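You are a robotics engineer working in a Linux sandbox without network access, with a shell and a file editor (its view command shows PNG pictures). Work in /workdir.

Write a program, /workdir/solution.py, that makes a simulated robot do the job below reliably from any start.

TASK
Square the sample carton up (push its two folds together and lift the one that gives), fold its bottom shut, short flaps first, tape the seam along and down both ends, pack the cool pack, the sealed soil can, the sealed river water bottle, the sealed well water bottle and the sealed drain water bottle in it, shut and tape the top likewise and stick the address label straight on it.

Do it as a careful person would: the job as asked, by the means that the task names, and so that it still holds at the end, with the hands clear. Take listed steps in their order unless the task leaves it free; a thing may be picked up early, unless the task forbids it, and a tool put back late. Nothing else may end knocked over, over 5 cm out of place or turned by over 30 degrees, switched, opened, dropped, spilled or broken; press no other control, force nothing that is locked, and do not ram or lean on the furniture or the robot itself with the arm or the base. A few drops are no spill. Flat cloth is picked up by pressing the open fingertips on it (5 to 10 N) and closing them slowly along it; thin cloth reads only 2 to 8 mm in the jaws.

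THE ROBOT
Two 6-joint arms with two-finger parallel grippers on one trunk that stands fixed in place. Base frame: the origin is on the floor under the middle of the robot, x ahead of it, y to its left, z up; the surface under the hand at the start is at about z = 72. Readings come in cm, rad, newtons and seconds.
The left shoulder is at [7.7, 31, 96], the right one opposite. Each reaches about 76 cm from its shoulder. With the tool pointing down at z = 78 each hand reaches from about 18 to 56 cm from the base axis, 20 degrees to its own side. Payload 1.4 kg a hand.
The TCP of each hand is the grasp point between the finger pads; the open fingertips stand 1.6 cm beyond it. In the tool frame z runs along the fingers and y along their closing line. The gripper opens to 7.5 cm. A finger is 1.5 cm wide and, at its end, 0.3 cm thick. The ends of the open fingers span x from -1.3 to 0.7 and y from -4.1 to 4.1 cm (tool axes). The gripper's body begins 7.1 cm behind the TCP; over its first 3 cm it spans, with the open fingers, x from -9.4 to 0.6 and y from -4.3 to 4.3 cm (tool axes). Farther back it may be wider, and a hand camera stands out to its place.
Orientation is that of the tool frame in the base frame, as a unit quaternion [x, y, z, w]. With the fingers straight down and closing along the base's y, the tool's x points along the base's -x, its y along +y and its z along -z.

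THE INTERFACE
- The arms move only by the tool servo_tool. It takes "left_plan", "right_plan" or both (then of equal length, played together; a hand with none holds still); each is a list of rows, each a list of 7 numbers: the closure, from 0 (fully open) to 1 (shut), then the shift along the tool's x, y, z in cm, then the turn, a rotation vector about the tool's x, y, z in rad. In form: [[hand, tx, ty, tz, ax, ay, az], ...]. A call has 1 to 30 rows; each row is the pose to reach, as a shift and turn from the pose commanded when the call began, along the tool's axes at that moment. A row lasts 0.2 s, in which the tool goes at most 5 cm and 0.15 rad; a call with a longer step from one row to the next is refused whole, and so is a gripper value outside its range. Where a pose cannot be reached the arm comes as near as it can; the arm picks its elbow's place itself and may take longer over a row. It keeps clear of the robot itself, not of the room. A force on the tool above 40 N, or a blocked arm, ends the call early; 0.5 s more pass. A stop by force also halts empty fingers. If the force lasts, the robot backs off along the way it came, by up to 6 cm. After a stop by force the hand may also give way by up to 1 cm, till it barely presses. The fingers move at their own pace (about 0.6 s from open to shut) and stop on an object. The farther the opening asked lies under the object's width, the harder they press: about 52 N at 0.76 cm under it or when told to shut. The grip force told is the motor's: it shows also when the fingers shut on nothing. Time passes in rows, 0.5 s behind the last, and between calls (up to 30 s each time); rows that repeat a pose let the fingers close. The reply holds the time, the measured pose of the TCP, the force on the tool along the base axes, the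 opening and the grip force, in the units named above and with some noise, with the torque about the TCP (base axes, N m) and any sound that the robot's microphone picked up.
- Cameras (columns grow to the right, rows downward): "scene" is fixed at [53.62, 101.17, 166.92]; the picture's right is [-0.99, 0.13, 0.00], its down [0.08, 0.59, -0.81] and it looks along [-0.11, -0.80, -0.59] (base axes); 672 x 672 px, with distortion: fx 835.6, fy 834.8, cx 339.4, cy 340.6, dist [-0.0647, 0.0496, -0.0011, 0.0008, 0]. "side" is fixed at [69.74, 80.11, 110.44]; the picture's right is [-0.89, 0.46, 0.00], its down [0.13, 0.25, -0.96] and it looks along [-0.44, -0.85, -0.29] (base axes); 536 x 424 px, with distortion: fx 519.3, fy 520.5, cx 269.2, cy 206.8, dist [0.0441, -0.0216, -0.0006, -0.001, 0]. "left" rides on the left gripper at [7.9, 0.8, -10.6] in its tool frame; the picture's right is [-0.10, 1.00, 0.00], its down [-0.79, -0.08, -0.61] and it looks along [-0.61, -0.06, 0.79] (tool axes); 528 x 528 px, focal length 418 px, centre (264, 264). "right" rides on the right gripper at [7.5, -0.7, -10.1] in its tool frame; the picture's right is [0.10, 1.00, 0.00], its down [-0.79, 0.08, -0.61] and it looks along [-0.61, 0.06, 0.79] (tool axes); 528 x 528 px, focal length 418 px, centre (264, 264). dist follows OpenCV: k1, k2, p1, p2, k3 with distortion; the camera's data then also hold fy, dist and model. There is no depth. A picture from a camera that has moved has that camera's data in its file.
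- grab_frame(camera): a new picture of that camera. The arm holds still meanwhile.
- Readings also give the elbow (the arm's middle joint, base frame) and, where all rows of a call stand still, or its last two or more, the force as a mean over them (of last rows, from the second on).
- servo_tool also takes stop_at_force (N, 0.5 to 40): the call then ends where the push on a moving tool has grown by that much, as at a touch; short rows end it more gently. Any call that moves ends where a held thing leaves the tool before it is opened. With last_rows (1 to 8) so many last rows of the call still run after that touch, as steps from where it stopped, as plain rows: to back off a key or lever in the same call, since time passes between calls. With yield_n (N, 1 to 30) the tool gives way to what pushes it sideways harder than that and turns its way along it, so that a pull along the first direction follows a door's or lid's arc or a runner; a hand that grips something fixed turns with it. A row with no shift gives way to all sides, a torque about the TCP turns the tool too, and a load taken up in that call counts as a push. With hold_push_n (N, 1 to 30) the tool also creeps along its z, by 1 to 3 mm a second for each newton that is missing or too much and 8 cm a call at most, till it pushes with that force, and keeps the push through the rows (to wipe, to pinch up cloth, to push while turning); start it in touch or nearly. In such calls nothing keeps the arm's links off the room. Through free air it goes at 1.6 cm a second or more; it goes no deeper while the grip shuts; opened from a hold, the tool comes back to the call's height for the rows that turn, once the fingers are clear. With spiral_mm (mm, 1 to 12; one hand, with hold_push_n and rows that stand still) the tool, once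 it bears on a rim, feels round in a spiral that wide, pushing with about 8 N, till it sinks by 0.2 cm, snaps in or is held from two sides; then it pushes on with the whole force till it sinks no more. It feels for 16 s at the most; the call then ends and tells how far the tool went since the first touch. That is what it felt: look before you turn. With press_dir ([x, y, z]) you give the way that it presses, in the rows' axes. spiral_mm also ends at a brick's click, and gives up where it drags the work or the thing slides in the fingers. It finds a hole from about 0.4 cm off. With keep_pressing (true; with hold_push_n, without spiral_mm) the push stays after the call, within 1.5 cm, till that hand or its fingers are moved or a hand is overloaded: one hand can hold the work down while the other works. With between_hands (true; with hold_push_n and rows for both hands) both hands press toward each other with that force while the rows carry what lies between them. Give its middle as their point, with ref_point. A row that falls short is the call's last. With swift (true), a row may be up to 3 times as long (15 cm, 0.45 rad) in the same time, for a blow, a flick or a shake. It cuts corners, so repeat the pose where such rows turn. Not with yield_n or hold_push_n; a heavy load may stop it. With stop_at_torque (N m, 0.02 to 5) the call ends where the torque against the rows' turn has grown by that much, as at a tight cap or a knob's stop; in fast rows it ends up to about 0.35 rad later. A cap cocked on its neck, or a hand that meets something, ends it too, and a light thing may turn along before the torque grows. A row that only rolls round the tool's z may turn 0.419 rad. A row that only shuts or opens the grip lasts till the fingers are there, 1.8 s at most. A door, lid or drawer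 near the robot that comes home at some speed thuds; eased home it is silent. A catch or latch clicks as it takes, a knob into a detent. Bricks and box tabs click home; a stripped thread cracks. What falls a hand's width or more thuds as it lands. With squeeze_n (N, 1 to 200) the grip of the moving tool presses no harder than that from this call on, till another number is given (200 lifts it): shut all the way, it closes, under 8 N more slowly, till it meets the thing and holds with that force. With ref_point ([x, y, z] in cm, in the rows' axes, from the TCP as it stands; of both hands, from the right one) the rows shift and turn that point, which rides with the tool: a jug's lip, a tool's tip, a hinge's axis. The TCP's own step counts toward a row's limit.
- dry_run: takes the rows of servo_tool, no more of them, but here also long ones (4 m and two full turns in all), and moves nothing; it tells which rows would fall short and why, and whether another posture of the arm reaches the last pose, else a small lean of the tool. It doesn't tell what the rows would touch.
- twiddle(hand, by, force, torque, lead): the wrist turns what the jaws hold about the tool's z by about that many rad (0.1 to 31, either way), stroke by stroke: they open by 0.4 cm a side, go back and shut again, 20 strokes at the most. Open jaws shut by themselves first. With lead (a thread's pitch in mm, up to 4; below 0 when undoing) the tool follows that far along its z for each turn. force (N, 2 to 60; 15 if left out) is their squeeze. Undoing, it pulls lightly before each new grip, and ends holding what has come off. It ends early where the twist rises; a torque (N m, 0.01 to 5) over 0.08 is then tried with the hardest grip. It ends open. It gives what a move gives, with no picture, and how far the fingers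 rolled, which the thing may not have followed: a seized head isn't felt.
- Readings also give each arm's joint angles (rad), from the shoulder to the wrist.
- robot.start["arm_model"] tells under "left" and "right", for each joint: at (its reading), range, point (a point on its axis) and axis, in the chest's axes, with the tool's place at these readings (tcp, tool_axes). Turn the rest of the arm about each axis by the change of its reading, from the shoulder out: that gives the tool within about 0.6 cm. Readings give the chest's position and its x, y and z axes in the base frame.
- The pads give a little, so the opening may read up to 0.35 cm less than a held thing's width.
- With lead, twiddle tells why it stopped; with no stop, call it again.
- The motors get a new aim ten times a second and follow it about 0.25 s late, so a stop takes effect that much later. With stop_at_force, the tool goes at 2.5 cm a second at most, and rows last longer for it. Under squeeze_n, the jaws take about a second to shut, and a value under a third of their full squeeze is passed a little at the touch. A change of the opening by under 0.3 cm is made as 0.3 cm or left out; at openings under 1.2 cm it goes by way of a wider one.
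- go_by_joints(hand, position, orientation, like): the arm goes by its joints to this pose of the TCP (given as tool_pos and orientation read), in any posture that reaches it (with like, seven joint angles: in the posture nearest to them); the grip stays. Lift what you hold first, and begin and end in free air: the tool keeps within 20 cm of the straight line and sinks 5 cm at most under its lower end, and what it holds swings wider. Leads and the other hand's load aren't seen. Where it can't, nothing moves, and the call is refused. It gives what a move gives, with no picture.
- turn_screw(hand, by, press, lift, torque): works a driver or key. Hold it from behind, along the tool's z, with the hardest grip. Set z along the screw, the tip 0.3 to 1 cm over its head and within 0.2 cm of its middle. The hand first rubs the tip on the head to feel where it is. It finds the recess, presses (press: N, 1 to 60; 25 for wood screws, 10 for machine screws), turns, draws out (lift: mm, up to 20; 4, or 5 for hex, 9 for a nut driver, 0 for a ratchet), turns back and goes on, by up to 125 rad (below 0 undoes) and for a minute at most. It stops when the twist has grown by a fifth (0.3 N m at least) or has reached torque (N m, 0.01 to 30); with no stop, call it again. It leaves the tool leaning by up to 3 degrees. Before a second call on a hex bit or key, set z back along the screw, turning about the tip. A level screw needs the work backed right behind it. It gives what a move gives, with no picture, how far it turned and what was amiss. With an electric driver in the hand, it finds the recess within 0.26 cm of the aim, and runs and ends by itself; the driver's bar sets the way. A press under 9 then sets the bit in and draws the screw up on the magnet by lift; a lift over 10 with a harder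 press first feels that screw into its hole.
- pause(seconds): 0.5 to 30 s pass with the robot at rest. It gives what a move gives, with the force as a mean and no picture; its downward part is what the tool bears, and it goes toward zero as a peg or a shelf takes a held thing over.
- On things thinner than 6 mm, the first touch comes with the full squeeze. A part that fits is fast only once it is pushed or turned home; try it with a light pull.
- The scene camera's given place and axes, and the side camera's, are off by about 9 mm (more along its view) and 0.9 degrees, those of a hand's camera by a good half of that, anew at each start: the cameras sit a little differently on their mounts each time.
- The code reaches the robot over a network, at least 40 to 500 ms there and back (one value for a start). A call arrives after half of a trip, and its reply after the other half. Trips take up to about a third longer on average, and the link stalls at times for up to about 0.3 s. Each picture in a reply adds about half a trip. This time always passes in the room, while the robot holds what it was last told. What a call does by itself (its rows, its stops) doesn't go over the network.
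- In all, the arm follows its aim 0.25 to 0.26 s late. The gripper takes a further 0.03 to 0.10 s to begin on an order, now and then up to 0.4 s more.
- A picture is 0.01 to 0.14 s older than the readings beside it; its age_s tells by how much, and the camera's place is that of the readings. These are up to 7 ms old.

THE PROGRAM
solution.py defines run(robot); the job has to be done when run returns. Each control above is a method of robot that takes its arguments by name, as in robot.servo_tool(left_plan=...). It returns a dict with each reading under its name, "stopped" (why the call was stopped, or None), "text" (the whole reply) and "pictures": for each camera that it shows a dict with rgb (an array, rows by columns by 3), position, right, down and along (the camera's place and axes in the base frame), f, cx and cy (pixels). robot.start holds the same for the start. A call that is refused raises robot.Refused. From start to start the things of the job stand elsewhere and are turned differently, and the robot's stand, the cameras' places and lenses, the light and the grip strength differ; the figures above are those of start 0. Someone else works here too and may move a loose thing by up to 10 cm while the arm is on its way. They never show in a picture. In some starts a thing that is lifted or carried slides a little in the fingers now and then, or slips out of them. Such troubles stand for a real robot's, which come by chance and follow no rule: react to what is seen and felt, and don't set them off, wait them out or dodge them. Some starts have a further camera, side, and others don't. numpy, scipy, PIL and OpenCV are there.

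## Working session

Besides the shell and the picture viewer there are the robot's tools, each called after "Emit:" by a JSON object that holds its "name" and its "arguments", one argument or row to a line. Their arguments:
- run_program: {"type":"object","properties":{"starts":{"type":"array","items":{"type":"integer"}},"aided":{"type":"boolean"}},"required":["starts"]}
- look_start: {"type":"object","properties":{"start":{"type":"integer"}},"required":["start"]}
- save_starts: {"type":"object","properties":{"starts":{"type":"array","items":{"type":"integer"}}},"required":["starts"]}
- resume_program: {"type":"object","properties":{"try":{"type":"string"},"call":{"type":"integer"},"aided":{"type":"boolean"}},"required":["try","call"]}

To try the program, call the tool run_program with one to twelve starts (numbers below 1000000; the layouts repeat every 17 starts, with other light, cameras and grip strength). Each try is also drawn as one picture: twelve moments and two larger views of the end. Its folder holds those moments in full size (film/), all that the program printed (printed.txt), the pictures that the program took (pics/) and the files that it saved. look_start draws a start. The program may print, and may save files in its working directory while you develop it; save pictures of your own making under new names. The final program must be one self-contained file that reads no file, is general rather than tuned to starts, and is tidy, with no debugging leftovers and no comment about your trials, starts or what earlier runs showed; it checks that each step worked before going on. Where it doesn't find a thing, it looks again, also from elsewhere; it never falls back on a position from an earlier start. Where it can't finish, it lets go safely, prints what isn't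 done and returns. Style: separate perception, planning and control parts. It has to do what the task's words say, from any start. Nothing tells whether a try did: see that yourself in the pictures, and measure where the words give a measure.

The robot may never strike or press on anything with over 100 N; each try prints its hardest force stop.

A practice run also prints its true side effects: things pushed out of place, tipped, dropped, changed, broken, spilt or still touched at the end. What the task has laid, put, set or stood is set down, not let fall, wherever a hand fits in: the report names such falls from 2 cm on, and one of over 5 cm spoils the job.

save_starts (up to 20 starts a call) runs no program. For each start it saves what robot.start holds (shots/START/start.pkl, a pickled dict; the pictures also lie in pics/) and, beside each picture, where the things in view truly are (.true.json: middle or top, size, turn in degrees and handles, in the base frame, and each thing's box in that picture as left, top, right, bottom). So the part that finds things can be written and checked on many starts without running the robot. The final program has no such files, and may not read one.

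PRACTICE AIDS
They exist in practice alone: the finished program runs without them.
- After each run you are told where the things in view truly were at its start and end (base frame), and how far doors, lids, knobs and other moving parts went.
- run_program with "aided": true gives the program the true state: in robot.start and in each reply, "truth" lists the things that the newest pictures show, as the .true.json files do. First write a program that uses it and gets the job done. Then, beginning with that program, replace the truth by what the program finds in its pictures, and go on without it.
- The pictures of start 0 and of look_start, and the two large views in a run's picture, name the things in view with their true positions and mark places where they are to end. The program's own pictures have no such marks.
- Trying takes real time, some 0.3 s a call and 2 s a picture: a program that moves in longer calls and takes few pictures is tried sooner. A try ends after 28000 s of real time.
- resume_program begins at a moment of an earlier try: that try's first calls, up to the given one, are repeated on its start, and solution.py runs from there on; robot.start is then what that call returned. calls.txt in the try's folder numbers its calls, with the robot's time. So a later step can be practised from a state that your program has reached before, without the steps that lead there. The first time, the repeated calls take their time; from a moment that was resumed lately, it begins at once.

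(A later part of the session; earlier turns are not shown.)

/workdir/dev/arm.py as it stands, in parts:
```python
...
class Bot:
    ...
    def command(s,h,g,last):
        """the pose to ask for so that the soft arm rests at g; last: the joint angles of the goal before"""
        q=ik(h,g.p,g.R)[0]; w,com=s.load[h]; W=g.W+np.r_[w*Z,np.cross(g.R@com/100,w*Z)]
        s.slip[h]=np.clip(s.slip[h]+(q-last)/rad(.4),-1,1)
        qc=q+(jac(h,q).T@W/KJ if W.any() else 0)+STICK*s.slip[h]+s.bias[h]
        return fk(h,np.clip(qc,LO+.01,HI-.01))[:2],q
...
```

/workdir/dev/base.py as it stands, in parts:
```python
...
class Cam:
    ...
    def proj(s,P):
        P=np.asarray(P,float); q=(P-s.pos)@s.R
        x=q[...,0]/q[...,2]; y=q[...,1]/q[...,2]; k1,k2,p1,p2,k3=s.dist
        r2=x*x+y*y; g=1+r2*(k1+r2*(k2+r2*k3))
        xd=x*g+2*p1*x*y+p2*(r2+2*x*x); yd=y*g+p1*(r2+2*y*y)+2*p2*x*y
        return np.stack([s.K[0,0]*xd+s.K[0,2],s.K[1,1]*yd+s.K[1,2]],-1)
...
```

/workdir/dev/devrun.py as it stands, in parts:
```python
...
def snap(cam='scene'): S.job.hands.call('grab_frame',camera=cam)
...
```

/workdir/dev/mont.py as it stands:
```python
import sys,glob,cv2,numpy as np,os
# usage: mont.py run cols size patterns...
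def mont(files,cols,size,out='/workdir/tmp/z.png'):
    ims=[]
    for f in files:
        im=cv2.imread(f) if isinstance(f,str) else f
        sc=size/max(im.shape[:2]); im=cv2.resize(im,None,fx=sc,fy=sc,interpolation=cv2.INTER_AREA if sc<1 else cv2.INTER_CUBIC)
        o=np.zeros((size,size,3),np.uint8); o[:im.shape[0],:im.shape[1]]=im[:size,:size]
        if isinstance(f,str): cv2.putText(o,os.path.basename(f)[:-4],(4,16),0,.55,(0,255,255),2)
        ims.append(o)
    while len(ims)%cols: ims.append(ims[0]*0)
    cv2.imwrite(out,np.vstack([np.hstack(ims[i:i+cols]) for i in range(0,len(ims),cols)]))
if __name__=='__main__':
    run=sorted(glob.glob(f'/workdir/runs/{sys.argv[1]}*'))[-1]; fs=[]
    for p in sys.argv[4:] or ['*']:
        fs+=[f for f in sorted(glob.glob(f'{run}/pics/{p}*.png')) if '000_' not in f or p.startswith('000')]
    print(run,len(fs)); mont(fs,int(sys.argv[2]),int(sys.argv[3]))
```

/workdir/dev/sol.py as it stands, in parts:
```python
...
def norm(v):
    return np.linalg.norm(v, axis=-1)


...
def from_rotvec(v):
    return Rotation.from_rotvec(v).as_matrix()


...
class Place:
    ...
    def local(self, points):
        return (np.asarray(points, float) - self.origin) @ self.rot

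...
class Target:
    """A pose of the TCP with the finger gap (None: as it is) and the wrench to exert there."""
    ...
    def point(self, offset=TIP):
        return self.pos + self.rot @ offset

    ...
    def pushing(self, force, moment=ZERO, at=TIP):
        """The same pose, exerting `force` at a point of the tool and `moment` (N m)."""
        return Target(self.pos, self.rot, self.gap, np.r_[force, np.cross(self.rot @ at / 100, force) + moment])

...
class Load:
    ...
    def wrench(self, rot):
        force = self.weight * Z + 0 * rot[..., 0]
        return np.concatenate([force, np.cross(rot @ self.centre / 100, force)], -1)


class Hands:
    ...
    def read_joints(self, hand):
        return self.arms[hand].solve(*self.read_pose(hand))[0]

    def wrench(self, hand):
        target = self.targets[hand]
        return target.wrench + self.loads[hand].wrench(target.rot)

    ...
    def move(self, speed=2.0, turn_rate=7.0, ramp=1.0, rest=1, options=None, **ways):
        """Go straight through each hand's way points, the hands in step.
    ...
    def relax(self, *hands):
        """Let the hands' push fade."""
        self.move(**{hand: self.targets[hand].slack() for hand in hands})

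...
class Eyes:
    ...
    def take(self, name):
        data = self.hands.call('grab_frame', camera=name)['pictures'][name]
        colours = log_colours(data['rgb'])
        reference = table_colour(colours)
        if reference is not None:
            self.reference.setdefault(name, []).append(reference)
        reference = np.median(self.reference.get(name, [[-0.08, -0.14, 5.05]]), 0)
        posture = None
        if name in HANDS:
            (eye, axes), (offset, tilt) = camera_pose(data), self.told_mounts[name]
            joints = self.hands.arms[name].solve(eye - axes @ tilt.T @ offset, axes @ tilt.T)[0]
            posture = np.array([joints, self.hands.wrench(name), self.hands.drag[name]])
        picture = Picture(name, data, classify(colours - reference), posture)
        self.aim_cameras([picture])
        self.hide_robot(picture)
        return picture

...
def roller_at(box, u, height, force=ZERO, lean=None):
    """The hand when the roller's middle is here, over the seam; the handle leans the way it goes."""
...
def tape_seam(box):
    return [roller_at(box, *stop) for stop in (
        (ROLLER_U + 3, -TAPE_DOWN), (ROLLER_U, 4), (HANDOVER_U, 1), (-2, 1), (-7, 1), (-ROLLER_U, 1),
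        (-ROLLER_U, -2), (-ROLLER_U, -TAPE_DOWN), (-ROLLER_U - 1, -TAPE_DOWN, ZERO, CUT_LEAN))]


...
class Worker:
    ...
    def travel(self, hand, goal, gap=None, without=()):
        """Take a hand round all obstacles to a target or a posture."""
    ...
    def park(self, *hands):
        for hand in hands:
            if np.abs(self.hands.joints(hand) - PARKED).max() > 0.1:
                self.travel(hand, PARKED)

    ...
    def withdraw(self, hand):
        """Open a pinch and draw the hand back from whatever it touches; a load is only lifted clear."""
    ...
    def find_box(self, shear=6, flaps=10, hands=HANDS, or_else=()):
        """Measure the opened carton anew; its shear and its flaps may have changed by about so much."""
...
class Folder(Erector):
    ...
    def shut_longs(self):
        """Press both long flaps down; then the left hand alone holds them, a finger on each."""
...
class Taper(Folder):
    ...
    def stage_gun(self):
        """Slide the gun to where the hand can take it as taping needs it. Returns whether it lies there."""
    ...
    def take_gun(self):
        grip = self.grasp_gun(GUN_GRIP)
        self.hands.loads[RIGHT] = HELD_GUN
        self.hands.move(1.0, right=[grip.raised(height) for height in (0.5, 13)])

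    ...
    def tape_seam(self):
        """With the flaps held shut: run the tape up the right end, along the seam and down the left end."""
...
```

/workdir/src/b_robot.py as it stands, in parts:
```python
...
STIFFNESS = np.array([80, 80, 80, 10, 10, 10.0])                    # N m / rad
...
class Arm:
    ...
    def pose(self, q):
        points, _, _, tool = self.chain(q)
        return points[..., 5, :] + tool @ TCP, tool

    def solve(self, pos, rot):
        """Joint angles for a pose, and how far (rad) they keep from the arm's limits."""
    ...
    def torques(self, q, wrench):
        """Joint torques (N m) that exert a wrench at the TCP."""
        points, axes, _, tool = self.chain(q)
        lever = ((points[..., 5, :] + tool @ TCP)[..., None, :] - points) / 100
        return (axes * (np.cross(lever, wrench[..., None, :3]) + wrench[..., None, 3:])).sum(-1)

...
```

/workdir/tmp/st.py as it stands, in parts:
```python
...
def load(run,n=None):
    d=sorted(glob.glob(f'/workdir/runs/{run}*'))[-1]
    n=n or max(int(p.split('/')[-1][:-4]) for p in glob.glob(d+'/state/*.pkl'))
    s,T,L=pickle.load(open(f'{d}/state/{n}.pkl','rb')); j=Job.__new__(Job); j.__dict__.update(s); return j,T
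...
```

```bash
cd /workdir; cat dev/crop.py; rm -f tmp/z.png; python3 - <<'EOF'
import cv2,numpy as np
a=cv2.imread('/workdir/runs/109_start2/pics/380_scene.png'); b=cv2.imread('/workdir/runs/109_start2/pics/400_right.png')
a=cv2.resize(a[180:480,250:550],None,fx=2.3,fy=2.3,interpolation=cv2.INTER_CUBIC); b=cv2.resize(b,(690,690))
cv2.imwrite('/workdir/tmp/z.png',np.hstack([a,b]))
EOF
```

```text
import sys,glob; sys.path.insert(0,'/workdir/dev')
from mont import *; from base import load
# crop.py run cam x y z halfwidth(cm) cols size
run=sorted(glob.glob(f'/workdir/runs/{sys.argv[1]}*'))[-1]; P=np.array(sys.argv[3:6],float); ims=[]
for f in sorted(glob.glob(f'{run}/pics/*_{sys.argv[2]}.png')):
    c=load(f[:-4]); uv=c.proj(P); s=int(c.K[0,0]*float(sys.argv[6])/np.linalg.norm(P-c.pos)); im=cv2.getRectSubPix(cv2.imread(f),(2*s,2*s),tuple(map(float,uv))); ims.append(im)
mont(ims,int(sys.argv[7]),int(sys.argv[8]))
```

View /workdir/tmp/z.png

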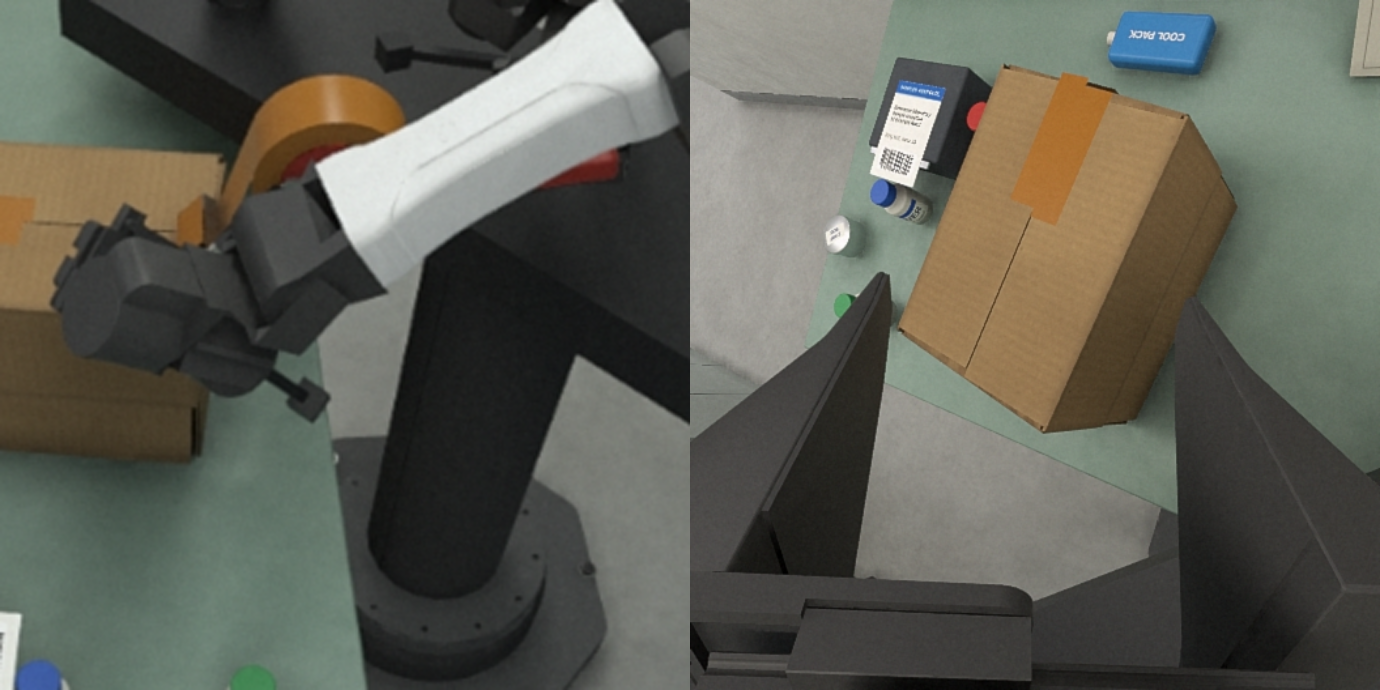

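```bash
cd /workdir; tp(){ grep "roll:\|Setback\|tape_seam:29[89][89]\|bear_down\|STOP" $1 | sed 's/roll:[0-9]* R [-0-9,]* //; s/ g2.2//; s/| roller//' | cut -c1-130; }; echo "-- s2"; awk '/^#403/,/checkpoint 511/' runs/109_start2/log.txt | tp - | head -12; echo "-- s4"; awk '/checkpoint 266/,/checkpoint 330/' runs/109_start4/log.txt | tp -;  echo "-- s4 top"; awk '/checkpoint 570/,/checkpoint 774/' runs/109_start4/log.txt | tp - | head -34; echo "-- s14"; awk '/checkpoint 297/,/checkpoint 469/' runs/109_start14/log.txt | tp - | head -24
```

```text
-- s2
#403 e0.2,-0.4,0.2 a2 F-0,1,-10  4.6,0.2,1.1  heard: rip, rip
#404 tape_seam:2988 L 43,-10,92 e0.0,-0.3,-0.2 a0 g0.0 
#405 tape_seam:2988 L 43,-10,92 e0.0,-0.3,-0.2 a0 g0.0 
#406 tape_seam:2989 L 43,-10,90 e0.1,-0.5,0.6 a1 g0.0 F0,0,-3 
#407 bear_down:731 L 43,-10,90 e0.2,-0.6,0.9 a1 g0.0 F0,0,-16 
#408 e0.9,0.0,0.3 a4 F0,0,-6  0.6,0.5,0.8  heard: rip, rip
#409 e0.9,0.7,0.0 a1 F0,0,-6  -4.1,1.2,1.0  heard: rip, rip
#410 e0.8,0.9,0.4 a2 F0,0,-6  -10.2,1.3,1.1  heard: rip, rip
#411 e0.8,0.9,0.4 a2 F0,0,-6  -11.3,1.2,1.1 
#412 e0.6,1.3,-0.2 a7 F0,0,-6  -13.1,1.7,-1.1 
#413 e1.8,-1.6,0.5 a10 F3,-5,0  -10.2,-1.7,1.8 
#414 e2.2,-3.2,1.3 a18 F3,-5,0  -3.4,-2.8,0.6  heard: snap
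-- s4
#279 bear_down:731 L 37,-12,91 e0.1,-0.8,0.3 a2 g5.5 F0,0,-16  head pan, tilt: [0.047, 1.072]
#294 e0.0,-0.1,0.0 a0 F-3,5,0  13.1,-0.0,-5.2  head pan, tilt: [0.047, 1.072] heard: rip
#295 e0.1,-0.1,-0.6 a1 F-2,2,0  13.1,-0.2,-0.8  head pan, tilt: [0.047, 1.072] heard: rip
#296 e-0.2,0.4,-0.0 a1 F-1,2,0  12.4,0.1,0.8  head pan, tilt: [0.047, 1.072]
#297 e-0.3,0.6,-0.2 a2 F-1,2,0  11.9,-0.0,1.1  head pan, tilt: [0.047, 1.072]
#298 e-0.8,1.1,-0.6 a4 F-1,2,0  10.5,-0.3,1.3  head pan, tilt: [0.047, 1.072]
#299 e-0.1,0.2,0.1 a1 F0,0,-6  10.4,-0.0,1.3  head pan, tilt: [0.047, 1.072] heard: rip
#300 e0.2,-0.2,0.1 a1 F-0,1,-10  4.0,0.0,1.4  head pan, tilt: [0.047, 1.072] heard: rip, rip, rip
#301 tape_seam:2988 L 42,-10,92 e0.1,0.1,0.1 a0 g0.0  head pan, tilt: [0.047, 1.072]
#302 tape_seam:2989 L 42,-10,90 e0.1,-0.1,0.6 a1 g0.0 F0,0,-3  head pan, tilt: [0.047, 1.072]
#303 bear_down:731 L 42,-10,90 e0.2,-0.2,0.8 a1 g0.0 F0,0,-16  head pan, tilt: [0.047, 1.072]
#304 e0.3,-0.1,0.3 a3 F0,0,-6  0.4,-0.1,1.2  head pan, tilt: [0.047, 1.072] heard: rip
#305 e0.3,-0.2,-0.3 a2 F0,0,-6  -3.6,-0.4,1.3  head pan, tilt: [0.047, 1.072] heard: rip, rip, rip
#306 e0.3,-0.1,-0.0 a1 F0,0,-6  -9.7,-0.2,1.4  head pan, tilt: [0.047, 1.072] heard: rip, rip
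#307 e0.3,-0.1,-0.1 a1 F0,0,-6  -10.6,-0.2,1.4  head pan, tilt: [0.047, 1.072]
#308 e0.2,-0.1,-0.1 a1 F0,0,-6  -11.3,-0.1,1.4  head pan, tilt: [0.047, 1.072]
#309 e0.0,0.5,-1.3 a7 F0,0,-6  -13.4,0.4,-1.9  head pan, tilt: [0.047, 1.072]
#310 e0.2,-0.0,-0.6 a2 F3,-5,0  -12.9,-0.3,-1.3  head pan, tilt: [0.047, 1.072] heard: rip
#311 e0.3,0.0,0.0 a1 F3,-5,0  -12.6,-0.1,-5.0  head pan, tilt: [0.047, 1.072] heard: rip
#312 e0.2,-0.0,-0.1 a1 F3,-5,0  -12.4,-0.1,-5.3  head pan, tilt: [0.047, 1.072]
#313 e0.2,0.0,-0.1 a1 F3,-5,0  -12.4,-0.0,-5.2  head pan, tilt: [0.047, 1.072] heard: snap
#314 e0.3,0.1,-0.2 a1  -15.6,0.1,-5.4  head pan, tilt: [0.047, 1.072]
#317 tape_seam:2999 R 27,6,112 e0.3,0.4,-0.3 a0  -15.8,0.3,4.7  head pan, tilt: [0.047, 1.072]
-- s4 top
#579 grasp_gun:2875 R 0,-52,73 e-0.4,0.2,3.6 a4 g4.3 STOP stopped in row 8 (right hand): the force on the tool passed its limit at
Setback while trying to tape the top: stopped in row 8 (right hand): the force on the tool passed its limit at 45 N (the readings 
#618 bear_down:731 L 38,-11,83 e0.8,-0.7,0.2 a3 g5.6 F0,0,-12  head pan, tilt: [0.047, 1.072]
#633 e-0.2,-0.1,-0.1 a1 F-3,5,0  13.4,-0.0,-5.4  head pan, tilt: [0.047, 1.072] heard: rip
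#634 e-0.4,0.0,-0.8 a1 F-1,3,0  13.4,-0.4,-1.0  head pan, tilt: [0.047, 1.072] heard: rip
#635 e-0.6,0.4,-0.5 a1 F-1,2,0  12.6,-0.4,0.3  head pan, tilt: [0.047, 1.072]
#636 e-0.9,0.8,-0.5 a2 F-1,2,0  11.8,-0.5,0.8  head pan, tilt: [0.047, 1.072]
#637 e-0.3,-0.1,-0.4 a1 F0,0,-6  11.2,-0.4,0.8  head pan, tilt: [0.047, 1.072] heard: rip
#638 e0.1,-0.7,0.2 a3 F-0,1,-10  5.1,0.1,1.0  head pan, tilt: [0.047, 1.072] heard: rip, rip
#639 tape_seam:2988 L 44,-9,84 e0.2,0.2,0.1 a1 g0.0  head pan, tilt: [0.047, 1.072]
#640 tape_seam:2989 L 44,-9,82 e0.2,0.1,0.5 a1 g0.0 F0,0,-3  head pan, tilt: [0.047, 1.072]
#641 bear_down:731 L 44,-9,82 e0.2,0.0,0.5 a1 g0.0 F0,0,-12  head pan, tilt: [0.047, 1.072]
#642 e0.4,-0.7,-0.0 a5 F0,0,-6  1.3,-0.3,0.9  head pan, tilt: [0.047, 1.072] heard: rip, rip
#643 e0.4,-0.7,-0.8 a4 F0,0,-6  -2.8,-0.5,1.0  head pan, tilt: [0.047, 1.072] heard: rip, rip
#644 e0.5,-0.7,-0.9 a4 F0,0,-6  -8.7,-0.1,1.1  head pan, tilt: [0.047, 1.072] heard: rip, rip
#645 e0.4,-0.5,-1.1 a4 F0,0,-6  -9.8,-0.1,1.1  head pan, tilt: [0.047, 1.072] heard: rip
#646 e0.5,-0.5,-1.1 a4 F0,0,-6  -10.4,-0.1,1.2  head pan, tilt: [0.047, 1.072]
#647 e-0.0,0.3,-1.5 a6 F0,0,-6  -13.1,0.6,-2.2  head pan, tilt: [0.047, 1.072]
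#648 e0.3,-0.4,-0.5 a2 F3,-5,0  -12.5,0.1,-1.3  head pan, tilt: [0.047, 1.072] heard: rip
#649 e0.2,-0.0,-0.7 a2 F3,-5,0  -12.1,0.6,-5.7  head pan, tilt: [0.047, 1.072] heard: rip, snap, rip
Setback while trying to tape the top: the tape does not take
#684 bear_down:731 L 38,-12,83 e-0.1,-0.1,0.1 a1 g5.6 F0,0,-12  head pan, tilt: [0.047, 1.072]
#699 e-0.3,-0.1,-0.3 a1 F-3,5,0  13.3,-0.3,-5.5  head pan, tilt: [0.047, 1.072] heard: rip
#700 e-0.4,0.0,-0.6 a1 F-1,3,0  13.3,-0.4,-0.8  head pan, tilt: [0.047, 1.072] heard: rip
#701 e-0.7,0.5,-0.4 a1 F-1,2,0  12.4,-0.3,0.4  head pan, tilt: [0.047, 1.072]
#702 e-0.7,0.7,-0.5 a2 F-1,2,0  11.9,-0.4,0.8  head pan, tilt: [0.047, 1.072]
#703 e-1.0,1.0,-1.0 a3 F-1,2,0  11.0,-0.7,0.8  head pan, tilt: [0.047, 1.072]
#704 e-0.4,-0.0,-0.4 a1 F0,0,-6  11.0,-0.5,0.9  head pan, tilt: [0.047, 1.072]
#705 e0.2,-0.6,0.2 a4 F-0,1,-10  5.2,0.2,1.0  head pan, tilt: [0.047, 1.072] heard: rip, rip, rip
#706 tape_seam:2988 L 44,-10,84 e0.2,0.1,0.2 a0 g0.0  head pan, tilt: [0.047, 1.072]
#707 tape_seam:2989 L 44,-10,82 e0.2,0.0,0.5 a1 g0.0 F0,0,-3  head pan, tilt: [0.047, 1.072]
#708 bear_down:731 L 44,-10,82 e0.3,-0.1,0.5 a1 g0.0 F0,0,-12  head pan, tilt: [0.047, 1.072]
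#709 e0.4,-0.6,-0.1 a6 F0,0,-6  1.3,-0.2,1.0  head pan, tilt: [0.047, 1.072] heard: rip, rip
#710 e0.3,-0.7,-1.0 a4 F0,0,-6  -2.8,-0.5,1.1  head pan, tilt: [0.047, 1.072]
-- s14
#309 bear_down:731 L 38,-11,91 e0.3,-0.9,0.5 a2 g5.6 F0,0,-16 
#319 grasp_gun:2875 R 6,-53,73 e0.0,0.4,0.2 a0 g4.4 STOP stopped in row 8 (right hand): the force on the tool passed its limit at 
Setback while trying to tape the bottom: stopped in row 8 (right hand): the force on the tool passed its limit at 40 N (the readin
#348 bear_down:731 L 38,-12,91 e0.5,-2.2,2.4 a6 g5.5 F0,0,-15 
#361 e-0.1,0.2,-0.4 a1 F-3,5,0  12.7,-0.2,-5.6 
#362 e-0.2,0.6,-1.2 a2 F-2,3,0  11.4,-0.2,-1.3 
Setback while trying to tape the bottom: the tape does not take
#393 bear_down:731 L 38,-10,91 e0.3,-2.2,1.6 a6 g5.5 F0,0,-16 
#407 e-0.0,0.3,-0.4 a1 F-4,5,0  12.6,0.0,-5.6 
#408 e0.0,0.3,-0.5 a1 F-2,2,0  12.1,-0.1,-0.7  heard: rip, rip
#409 e-0.0,0.3,-0.7 a1 F-1,2,0  12.0,-0.0,0.1 
#410 e-0.1,0.4,-0.8 a2 F-1,2,0  11.7,-0.0,0.5 
#411 e-0.2,0.5,-0.9 a2 F-1,2,0  11.6,-0.1,0.9 
#412 e-0.2,0.5,-0.8 a2 F-1,2,0  11.6,-0.1,1.5 
#413 e-0.2,0.5,-0.9 a2 F-1,2,0  11.5,-0.1,1.9 
#414 e-0.3,0.6,-1.0 a2 F-1,2,0  11.4,-0.2,2.4 
Setback while trying to tape the bottom: the roller did not get over the edge
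#447 bear_down:731 L 37,-8,91 e0.5,-2.6,1.7 a6 g5.5 F0,0,-16 
#462 e-0.3,0.7,-0.5 a3 F-4,4,0  11.4,0.0,-5.6 
#463 e0.3,0.0,-0.6 a1 F-2,2,0  11.3,0.1,-0.7  heard: rip, rip
#464 e0.1,0.2,-0.4 a1 F-2,2,0  10.9,0.0,0.4 
#465 e-0.0,0.3,-0.4 a2 F-2,2,0  10.7,0.0,1.0 
#466 e-0.3,0.6,-0.3 a3 F-2,2,0  9.9,-0.0,1.6 
#467 e-0.4,0.7,-0.7 a3 F-2,2,0  9.7,-0.1,1.7 
```

```bash
cd /workdir; cat src/c_control.py; sed -n '/^class Arm/,$p' src/b_robot.py | grep -n "def \|STIFF\|FRICT" 
```

```text
# =====================================================================================================
# Control
# =====================================================================================================

CREEP = 0.25                             # cm in a row: slow enough to touch hard things gently


class Stopped(Setback):
    """The robot ended a move early."""


class Load:
    """What a hand holds: its weight, its centre and covering spheres, in the tool frame."""

    def __init__(self, weight=0.0, centre=ZERO, spheres=np.zeros((0, 4))):
        self.weight, self.centre, self.spheres = weight, centre, spheres

    def wrench(self, rot):
        force = self.weight * Z + 0 * rot[..., 0]
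        return np.concatenate([force, np.cross(rot @ self.centre / 100, force)], -1)


class Hands:
    """Moves both hands to true poses, allowing for the arms' offsets, softness and friction."""

    ROW_SHIFT, ROW_TURN, CALL_ROWS = 4.5, 0.14, 30

    def __init__(self, robot):
        self.robot, self.reading = robot, robot.start
        self.arms = {hand: Arm(hand) for hand in HANDS}
        self.loads = {hand: Load() for hand in HANDS}
        self.drag = {hand: np.zeros(6) for hand in HANDS}       # -1..1: which way each joint last moved
        self.droop = {hand: np.zeros(6) for hand in HANDS}      # how far the joints rest off their command
        self.command = {hand: self.read_pose(hand) for hand in HANDS}
        self.targets = {hand: Target(*self.command[hand], FULL_GAP) for hand in HANDS}
        self.sounds = ''

    def call(self, name, **arguments):
        try:
            reply = getattr(self.robot, name)(**arguments)
        except self.robot.Refused as refusal:
            raise Setback(f'{name} was refused: {refusal}') from None
        if 'left_tool_pos' in reply:
            self.reading = reply
        self.sounds += reply['text']
        return reply

    # ---- readings

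    def read_pose(self, hand):
        rot = Rotation.from_quat(self.reading[hand + '_orientation']).as_matrix()
        return np.array(self.reading[hand + '_tool_pos'], float), rot

    def read_joints(self, hand):
        return self.arms[hand].solve(*self.read_pose(hand))[0]

    def wrench(self, hand):
        target = self.targets[hand]
        return target.wrench + self.loads[hand].wrench(target.rot)

    def joints(self, hand):
        q = self.read_joints(hand)
        return q + self.arms[hand].bending(q, self.wrench(hand), self.drag[hand])

    def pose(self, hand):
        """Where the hand truly is."""
        return Target(*self.arms[hand].pose(self.joints(hand)), self.gap(hand))

    def gap(self, hand):
        return float(self.reading[hand + '_finger_gap'])

    def lag(self, hand, offset=TIP):
        """How far a point of the tool has stayed off its target."""
        return self.pose(hand).point(offset) - self.targets[hand].point(offset)

    def spheres(self, hand):
        """Centres and radii that cover an arm and its load."""
        pose, held = self.pose(hand), self.loads[hand].spheres
        centres = self.arms[hand].spheres(self.joints(hand), self.gap(hand))
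        return np.vstack([centres, pose.pos + held[:, :3] @ pose.rot.T]), np.r_[WIDE_RADII, held[:, 3]]

    def heard(self, word):
        return word in self.sounds

    # ---- moves

    def adopt(self, hand):
        """Take the present pose as the hand's target."""
        pose = self.pose(hand)
        self.targets[hand] = Target(pose.pos, pose.rot, self.targets[hand].gap)

    def move(self, speed=2.0, turn_rate=7.0, ramp=1.0, rest=1, options=None, **ways):
        """Go straight through each hand's way points, the hands in step.

        speed, turn_rate and ramp bound the cm, degrees and newtons of change in one row.
        """
        ways = {hand: way if isinstance(way, list) else [way] for hand, way in ways.items()}
        now = {hand: self.targets[hand] for hand in ways}
        paths = {hand: [] for hand in ways}
        for index in range(max(map(len, ways.values()))):
            ahead, rows = {}, 1
            for hand, way in ways.items():
                a, b = now[hand], way[min(index, len(way) - 1)]
                ahead[hand] = b if b.gap is not None else b.opened(a.gap)
                rows = max(rows, norm(b.pos - a.pos) / speed, norm(b.wrench[:3] - a.wrench[:3]) / ramp,
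                           math.degrees(norm(to_rotvec(a.rot.T @ b.rot))) / turn_rate)
            rows = math.ceil(rows - 1e-6)
            for hand in ways:
                paths[hand] += [now[hand].toward(ahead[hand], (row + 1) / rows) for row in range(rows)]
            now = ahead
        self.play({hand: path + path[-1:] * rest for hand, path in paths.items()}, options)

    def follow(self, hand, postures, gap, pace=1.0):
        """Go through postures, straight in joint space."""
        arm, path, self.droop[hand] = self.arms[hand], [], np.zeros(6)
        for a, b in zip(postures, postures[1:]):
            line = arm.pose(np.linspace(a, b, 8))[0]
            rows = math.ceil(max(np.abs(b - a).max() / 0.11, norm(np.diff(line, axis=0)).sum() / 3.5, 1) / pace)
            path += [Target(*arm.pose(a + (b - a) * min(1, row / rows)), gap) for row in range(1, rows + 2)]
        self.play({hand: path + path[-1:]})

    def grip(self, hand, gap, rest=2, **options):
        self.play({hand: [self.targets[hand].opened(gap)] * (1 + rest)}, options)

    def bear_down(self, hand, force):
        """Press down where the hand is, but not so hard that the robot takes the arm's giving for a jam."""
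        arm, target = self.arms[hand], self.targets[hand].slack()
        q = arm.solve(target.pos, target.rot)[0]
        give = norm(arm.pose(q + arm.torques(q, target.pushing(-Z).wrench) / STIFFNESS)[0] - target.pos)
        for share in (1, 0.85, 0.7):
            with suppress(Stopped):
                return self.move(**{hand: target.pushing(-share * min(force, 2.4 / max(0.01, give - 0.55)) * Z)})
        raise Setback('the hand cannot bear down')

    def relax(self, *hands):
        """Let the hands' push fade."""
        self.move(**{hand: self.targets[hand].slack() for hand in hands})

    def settle(self, *hands, within=0.5):
        """In free air: learn how far the joints rest off their targets and make up for it."""
        off = [hand for hand in hands if norm(self.lag(hand)) > within]
        for hand in off:
            target = self.targets[hand]
            error = self.arms[hand].solve(target.pos, target.rot)[0] - self.joints(hand)
            error[np.abs(error) < 0.004] = 0
            self.droop[hand] = np.clip(self.droop[hand] + 0.85 * error, -0.035, 0.035)
            self.drag[hand] = np.where(error, np.sign(error), self.drag[hand])
        if off:
            self.move(**{hand: self.targets[hand] for hand in off})

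    def skim(self, hand, start, way):
        """Go a level way in short steps, keeping the height closely, till something holds the hand back."""
        trim = 0.0
        for distance in np.arange(0, norm(way), 0.6):
            self.move(CREEP, **{hand: start.shifted(distance * unit(way) + trim * Z)})
            if self.lag(hand) @ unit(way) < -0.7:
                return
            trim -= 0.7 * (self.lag(hand)[2] + trim)
        raise Setback('nothing was felt')

    def commands(self, hand, path):
        """The poses to ask for so that the soft arm comes to the path's targets."""
        arm, path = self.arms[hand], [self.targets[hand]] + path
        rots = np.array([target.rot for target in path])
        q, leeway = arm.solve(np.array([target.pos for target in path]), rots)
        if leeway.min() < min(leeway[0], 0) - 0.15:
            raise Setback('a way is out of reach')
        wrench = np.array([target.wrench for target in path]) + self.loads[hand].wrench(rots)
        drags = [self.drag[hand]]
        for step in np.diff(q, axis=0):
            drags.append(np.clip(drags[-1] + step / math.radians(0.4), -1, 1))
        self.drag[hand], drags = drags[-1], np.array(drags)
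        q += arm.torques(q, wrench) / STIFFNESS + STICTION * drags + self.droop[hand] - arm.bending(q, wrench, drags)
        return list(zip(*arm.pose(np.clip(q[1:], JOINT_LOW + 0.01, JOINT_HIGH - 0.01))))

    def play(self, paths, options=None):
        """Send each hand's targets as rows; a row is split where its command would step too far."""
        wanted = {hand: self.commands(hand, path) for hand, path in paths.items()}
        now, rows = {hand: self.command[hand] for hand in paths}, []
        for index in range(len(next(iter(paths.values())))):
            steps = {hand: (wanted[hand][index][0] - pos, to_rotvec(rot.T @ wanted[hand][index][1]))
                     for hand, (pos, rot) in now.items()}
            parts = math.ceil(max(1, *(max(norm(shift) / self.ROW_SHIFT, norm(twist) / self.ROW_TURN)
                                       for shift, twist in steps.values())))
            for share in np.arange(1, parts + 1) / parts:
                rows.append({hand: (pos + share * steps[hand][0], rot @ from_rotvec(share * steps[hand][1]),
                                    paths[hand][index]) for hand, (pos, rot) in now.items()})
            now = {hand: wanted[hand][index] for hand in paths}
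        for first in range(0, len(rows), self.CALL_ROWS):
            self.send(rows[first:first + self.CALL_ROWS], options or {})

    def send(self, rows, options):
        plans = {}
        for hand in rows[0]:
            origin, axes = self.command[hand]
            plans[hand + '_plan'] = [
                [float(np.clip(1 - target.gap / FULL_GAP, 0, 1)), *((pos - origin) @ axes).tolist(),
                 *to_rotvec(axes.T @ rot).tolist()] for pos, rot, target in (row[hand] for row in rows)]
        reply = self.call('servo_tool', **plans, **options)
        for hand, (pos, rot, target) in rows[-1].items():
            self.command[hand], self.targets[hand] = (pos, rot), target
        trouble = reply['stopped'] or next((key for key in reply if 'out of reach' in key), None)
        if trouble:
            for hand in rows[-1]:
                self.command[hand] = self.read_pose(hand)
                self.adopt(hand)
            raise Stopped(trouble)


4:    def __init__(self, side):
9:    def chain(self, q):
25:    def pose(self, q):
29:    def solve(self, pos, rot):
50:    def leeway(self, q):
54:    def torques(self, q, wrench):
60:    def weight_torques(self, q):
69:    def bending(self, q, wrench, drag):
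74:    def spheres(self, q, gap=0.0):
85:def trunk_clearance(spheres):
```

```bash
cd /workdir; cat > dev/at.py <<'EOF'
# at.py RUN first last cols size [cams] : pictures taken between two calls, cropped about the box
import sys,glob,json,re; sys.path.insert(0,'/workdir/dev')
from mont import *; from base import load
run=sorted(glob.glob(f'/workdir/runs/{sys.argv[1]}*'))[-1]; a,b=map(int,sys.argv[2:4])
calls=[int(l.split()[0]) for l in open(run+'/calls.txt') if 'grab_frame' in l]
fs=[f for f in sorted(glob.glob(run+'/pics/*.png'),key=lambda f:int(os.path.basename(f).split('_')[0])) if '/000_' not in f]
calls=calls[len(calls)-len(fs):]; ims=[]; cams=sys.argv[6].split(',') if len(sys.argv)>6 else None
for n,f in zip(calls,fs):
    cam=f.split('_')[-1][:-4]
    if a<=n<=b and (not cams or cam in cams):
        im=cv2.imread(f)
        if len(sys.argv)>7:
            P=np.array(sys.argv[7:10],float); c=load(f[:-4]); s=int(c.K[0,0]*float(sys.argv[10])/np.linalg.norm(P-c.pos)); im=cv2.getRectSubPix(im,(2*s,2*s),tuple(map(float,c.proj(P))))
        im=cv2.resize(im,(int(sys.argv[5]),)*2,interpolation=cv2.INTER_CUBIC); cv2.putText(im,f'{n} {cam}',(4,16),0,.55,(0,255,255),2); ims.append(im)
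print(len(ims)); os.system('rm -f /workdir/tmp/z.png'); mont(ims,int(sys.argv[4]),int(sys.argv[5]))
EOF
python3 dev/at.py 109_start4 650 680 4 380 scene,left,right 43 -18 80 20
```

```text
8
```

View /workdir/tmp/z.png

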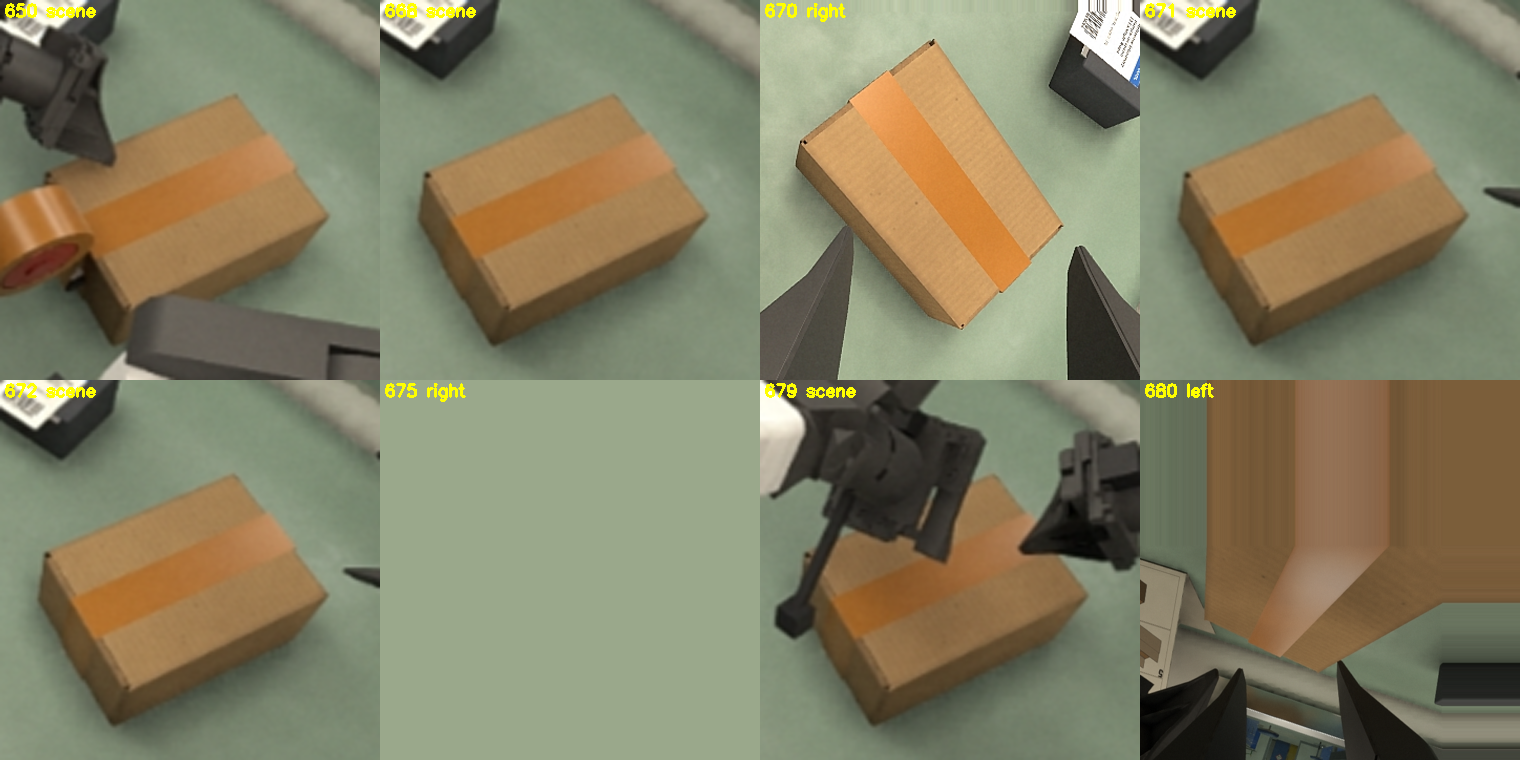

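```bash
cd /workdir; python3 dev/at.py 109_start4 650 792 4 380 scene 37 -9 78 8; grep -n "roll:" runs/109_start4/log.txt | tail -42 | grep -n "heard" | sed 's/roll:[0-9]* R [-0-9,]* //; s/ g2.2//; s/| roller//; s/head pan.*\]//' | tail -22 | cut -c1-110
```

```text
15
9:662:#637 e-0.3,-0.1,-0.4 a1 F0,0,-6  11.2,-0.4,0.8   heard: rip
10:663:#638 e0.1,-0.7,0.2 a3 F-0,1,-10  5.1,0.1,1.0   heard: rip, rip
11:667:#642 e0.4,-0.7,-0.0 a5 F0,0,-6  1.3,-0.3,0.9   heard: rip, rip
12:668:#643 e0.4,-0.7,-0.8 a4 F0,0,-6  -2.8,-0.5,1.0   heard: rip, rip
13:669:#644 e0.5,-0.7,-0.9 a4 F0,0,-6  -8.7,-0.1,1.1   heard: rip, rip
14:670:#645 e0.4,-0.5,-1.1 a4 F0,0,-6  -9.8,-0.1,1.1   heard: rip
17:673:#648 e0.3,-0.4,-0.5 a2 F3,-5,0  -12.5,0.1,-1.3   heard: rip
18:674:#649 e0.2,-0.0,-0.7 a2 F3,-5,0  -12.1,0.6,-5.7   heard: rip, snap, rip
19:716:#699 e-0.3,-0.1,-0.3 a1 F-3,5,0  13.3,-0.3,-5.5   heard: rip
20:717:#700 e-0.4,0.0,-0.6 a1 F-1,3,0  13.3,-0.4,-0.8   heard: rip
25:722:#705 e0.2,-0.6,0.2 a4 F-0,1,-10  5.2,0.2,1.0   heard: rip, rip, rip
26:726:#709 e0.4,-0.6,-0.1 a6 F0,0,-6  1.3,-0.2,1.0   heard: rip, rip
29:729:#712 e0.5,-0.5,-1.0 a3 F0,0,-6  -9.9,-0.2,1.2   heard: snap, rip
32:732:#715 e0.3,-0.1,-1.0 a2 F3,-5,0  -12.6,0.2,-1.7   heard: rip
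33:733:#716 e0.2,-0.0,-0.8 a2 F3,-5,0  -12.2,0.3,-5.6   heard: rip, snap, rip
34:772:#763 e-0.3,-0.1,-0.2 a1 F-3,5,0  13.2,-0.3,-5.4   heard: rip
35:773:#764 e-0.4,0.0,-0.3 a1 F-1,3,0  13.1,-0.3,-0.5   heard: rip, rip
38:776:#767 e-0.4,-0.1,-0.5 a1 F0,0,-6  10.9,-0.5,0.8   heard: rip
39:777:#768 e0.2,-0.7,0.2 a3 F-0,1,-10  5.1,0.1,0.9   heard: rip, rip
40:781:#772 e0.4,-0.5,-0.0 a6 F0,0,-6  1.2,-0.0,0.9   heard: rip, rip
41:782:#773 e0.3,-0.7,-0.8 a4 F0,0,-6  -2.9,-0.4,1.1   heard: rip
42:783:#774 e0.4,-0.7,-0.8 a4 F0,0,-6  -8.7,-0.4,1.1   heard: snap, rip
```

View /workdir/tmp/z.png

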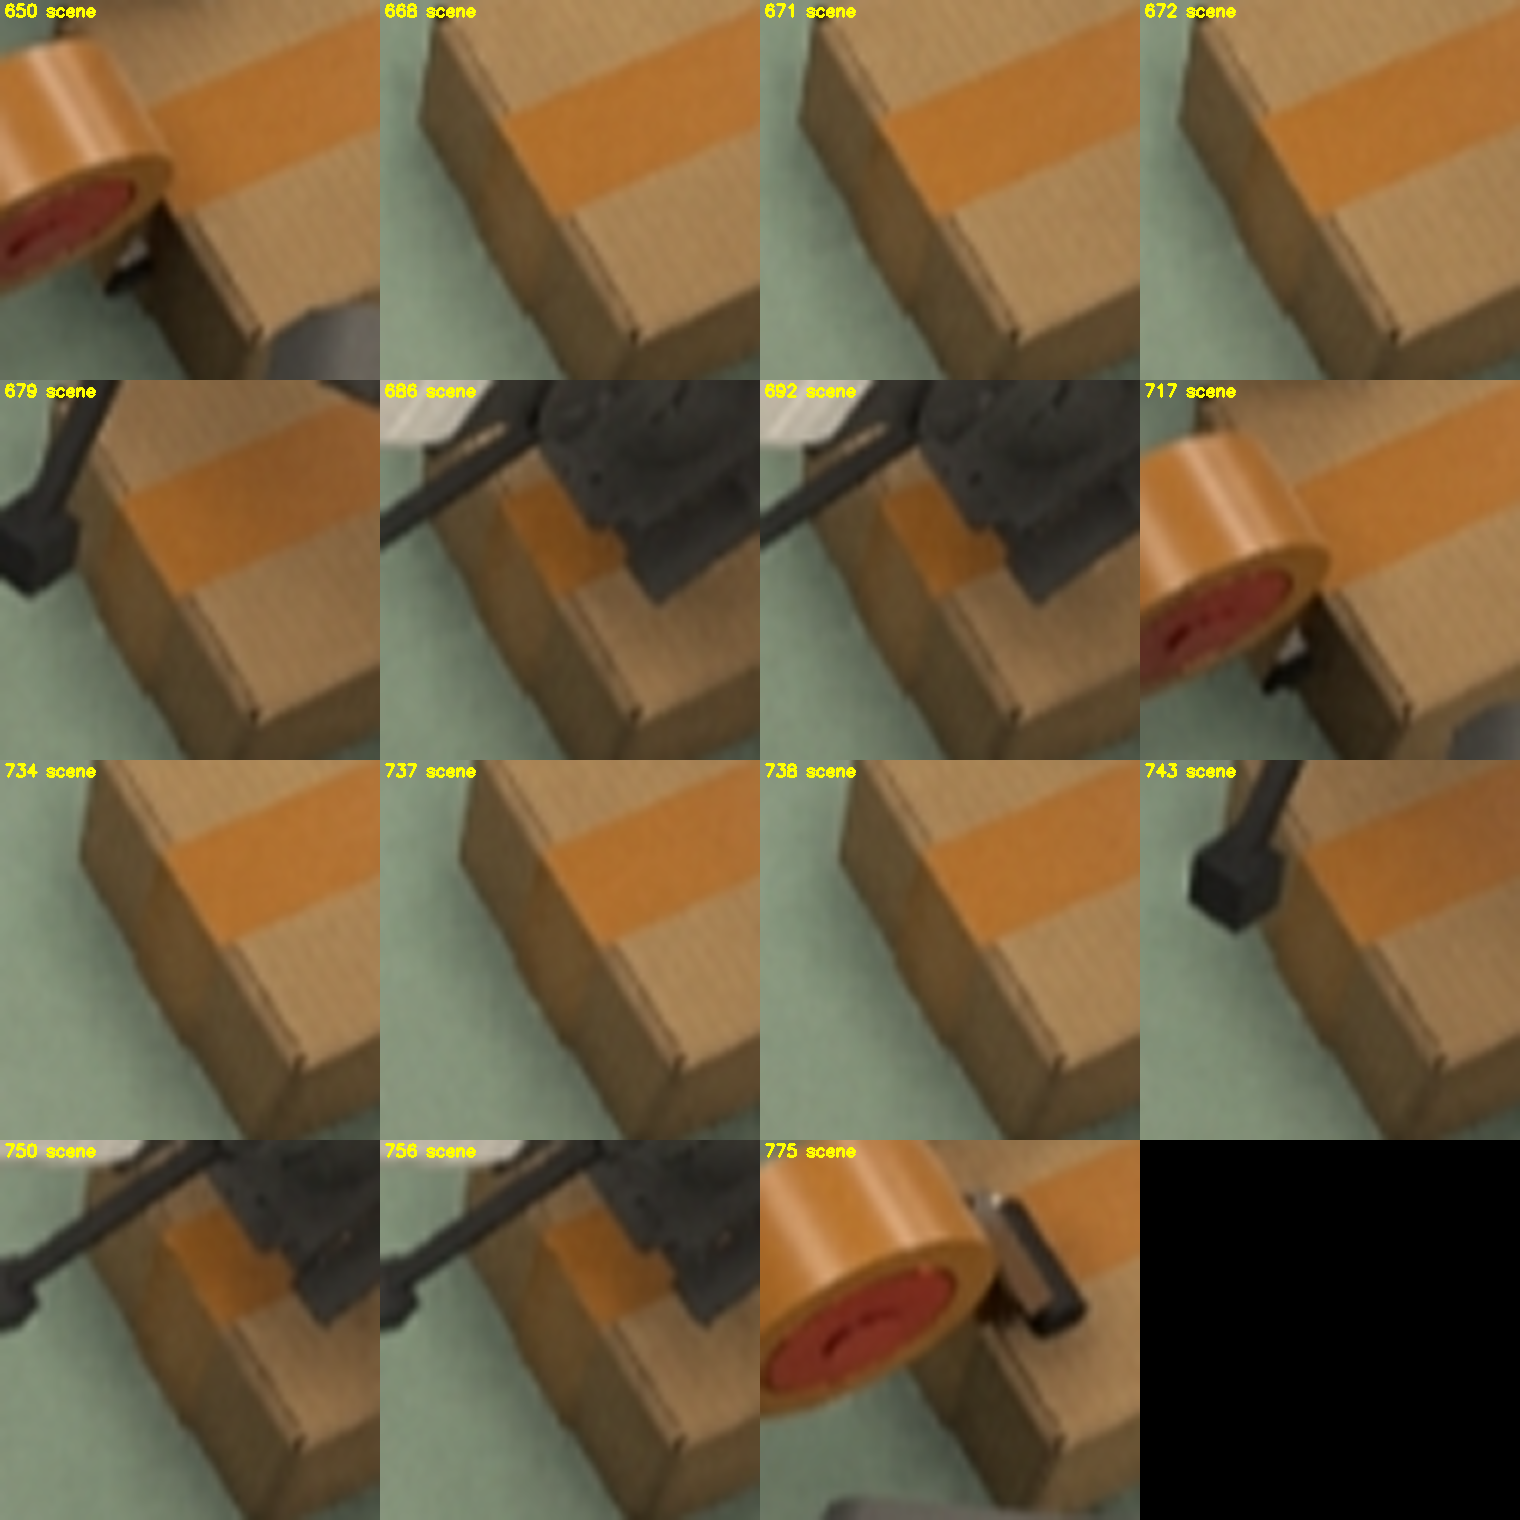

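```bash
cd /workdir; grep -n "^STIFFNESS\|^STICTION\|^GEAR\|^BEND\|^PLAY" src/b_robot.py; sed -n '/def torques/,/def spheres/p' src/b_robot.py; cat > dev/once.py <<'EOF'
def exp(j,w,hands,**G):
    j.stage_gun(); j.shut_longs(); j.find_box(2,2,(RIGHT,)); j.take_gun()
    j.ROLL_FORCE=6
    try: j.tape_seam()
    except Setback as e:
        print('Setback',e); hands.relax(*HANDS); j.withdraw(RIGHT); j.withdraw(LEFT); j.park(LEFT)
    box=w.carton; out=sys.stdout
    def tgt(u,h,F,lean,tilt=0,yaw=0):
        t=roller_at(box,u,h,ZERO,lean); R=from_rotvec(box.place.rot@np.radians([tilt,0,yaw]))
        return Target.tip(t.point(HELD_ROLLER),R@t.rot,0,HELD_ROLLER).pushing(-F*Z,at=HELD_ROLLER)
    for lean,F,tilt in [(78,3,0),(78,4.5,0),(78,6,0),(78,9,0),(78,8,5),(78,8,-5),(78,8,10),(78,8,-10),(45,3,0),(45,5,0),(45,8,8),(45,8,-8)]:
        sys.stdout=open('/dev/null','w'); s=''
        try:
            j.travel(RIGHT,tgt(9,6,0,lean,tilt),without=(w.gun,))
            hands.move(0.6,right=tgt(9,2,0,lean,tilt)); hands.sounds=''
            hands.move(CREEP,right=[tgt(9,1.2,0,lean,tilt),tgt(9,1.2,F,lean,tilt)]); fs=[]
            for u in np.arange(7,-10,-2):
                s+='r'*hands.sounds.count('rip')+'S'*hands.sounds.count('snap')+'|'; hands.sounds=''
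                hands.move(0.7,right=tgt(u,1.2,F,lean,tilt))
                arm=j.arms[RIGHT]; q=hands.read_joints(RIGHT); tau=(arm.solve(*hands.command[RIGHT])[0]-q)*STIFFNESS-arm.torques(q,hands.loads[RIGHT].wrench(hands.targets[RIGHT].rot))
                fs.append(tau[5]/arm.torques(q,tgt(u,1.2,1,lean,tilt).wrench)[5])
            p=box.place.local(hands.pose(RIGHT).point(HELD_ROLLER))-box.top*Z; ax=box.place.rot.T@hands.pose(RIGHT).rot@GUN_GRIP.rot.T@Z
            hands.move(1,right=[tgt(-9,1.2,0,lean,tilt),tgt(-9,14,0,lean,tilt)]); s+=' lift '+'S'*hands.sounds.count('snap')
        except Setback as e: s+=str(e); p=ax=np.zeros(3)
        sys.stdout=out; print('EXP',lean,F,tilt,s,np.array(fs)[::2],p,np.degrees(ax[::2]))
    snap()
exp(j,w,hands); raise Done
EOF
dev/build
```

```text
7:STIFFNESS = np.array([80, 80, 80, 10, 10, 10.0])                    # N m / rad
8:STICTION = np.radians([0.3, 0.55, 0.5, 0.35, 0.5, 0.45])            # how far a moving joint trails
10:PLAY = np.array([2.6, 2.6, 2.6, 2, 4.5, 4.5]) / 1000                # rad to either side, unseen too
    def torques(self, q, wrench):
        """Joint torques (N m) that exert a wrench at the TCP."""
        points, axes, _, tool = self.chain(q)
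        lever = ((points[..., 5, :] + tool @ TCP)[..., None, :] - points) / 100
        return (axes * (np.cross(lever, wrench[..., None, :3]) + wrench[..., None, 3:])).sum(-1)

    def weight_torques(self, q):
        """Joint torques (N m) that bear the arm's own weight."""
        points, axes, _, tool = self.chain(q)
        shoulder, elbow, knuckle, wrist = (points[..., i, :] for i in range(1, 5))
        links = ((12.0, (shoulder + elbow) / 2, 2), (8.5, (elbow + knuckle) / 2, 3),
                 (4.5, (knuckle + wrist) / 2, 4), (9.0, wrist + 5 * tool[..., 2], 6))
        return sum(weight * (axes * np.cross(centre[..., None, :] - points, Z / 100)).sum(-1)
                   * (np.arange(6) < bearers) for weight, centre, bearers in links)

    def bending(self, q, wrench, drag):
        """True joint angles less their readings, in this posture and under this wrench."""
        torques = self.weight_torques(q) + self.torques(q, wrench)
        return self.offset - FLEX * torques - PLAY * np.tanh(torques / 0.12 + drag * [3, 0, 0, 0, 0, 0])

    def spheres(self, q, gap=0.0):
```

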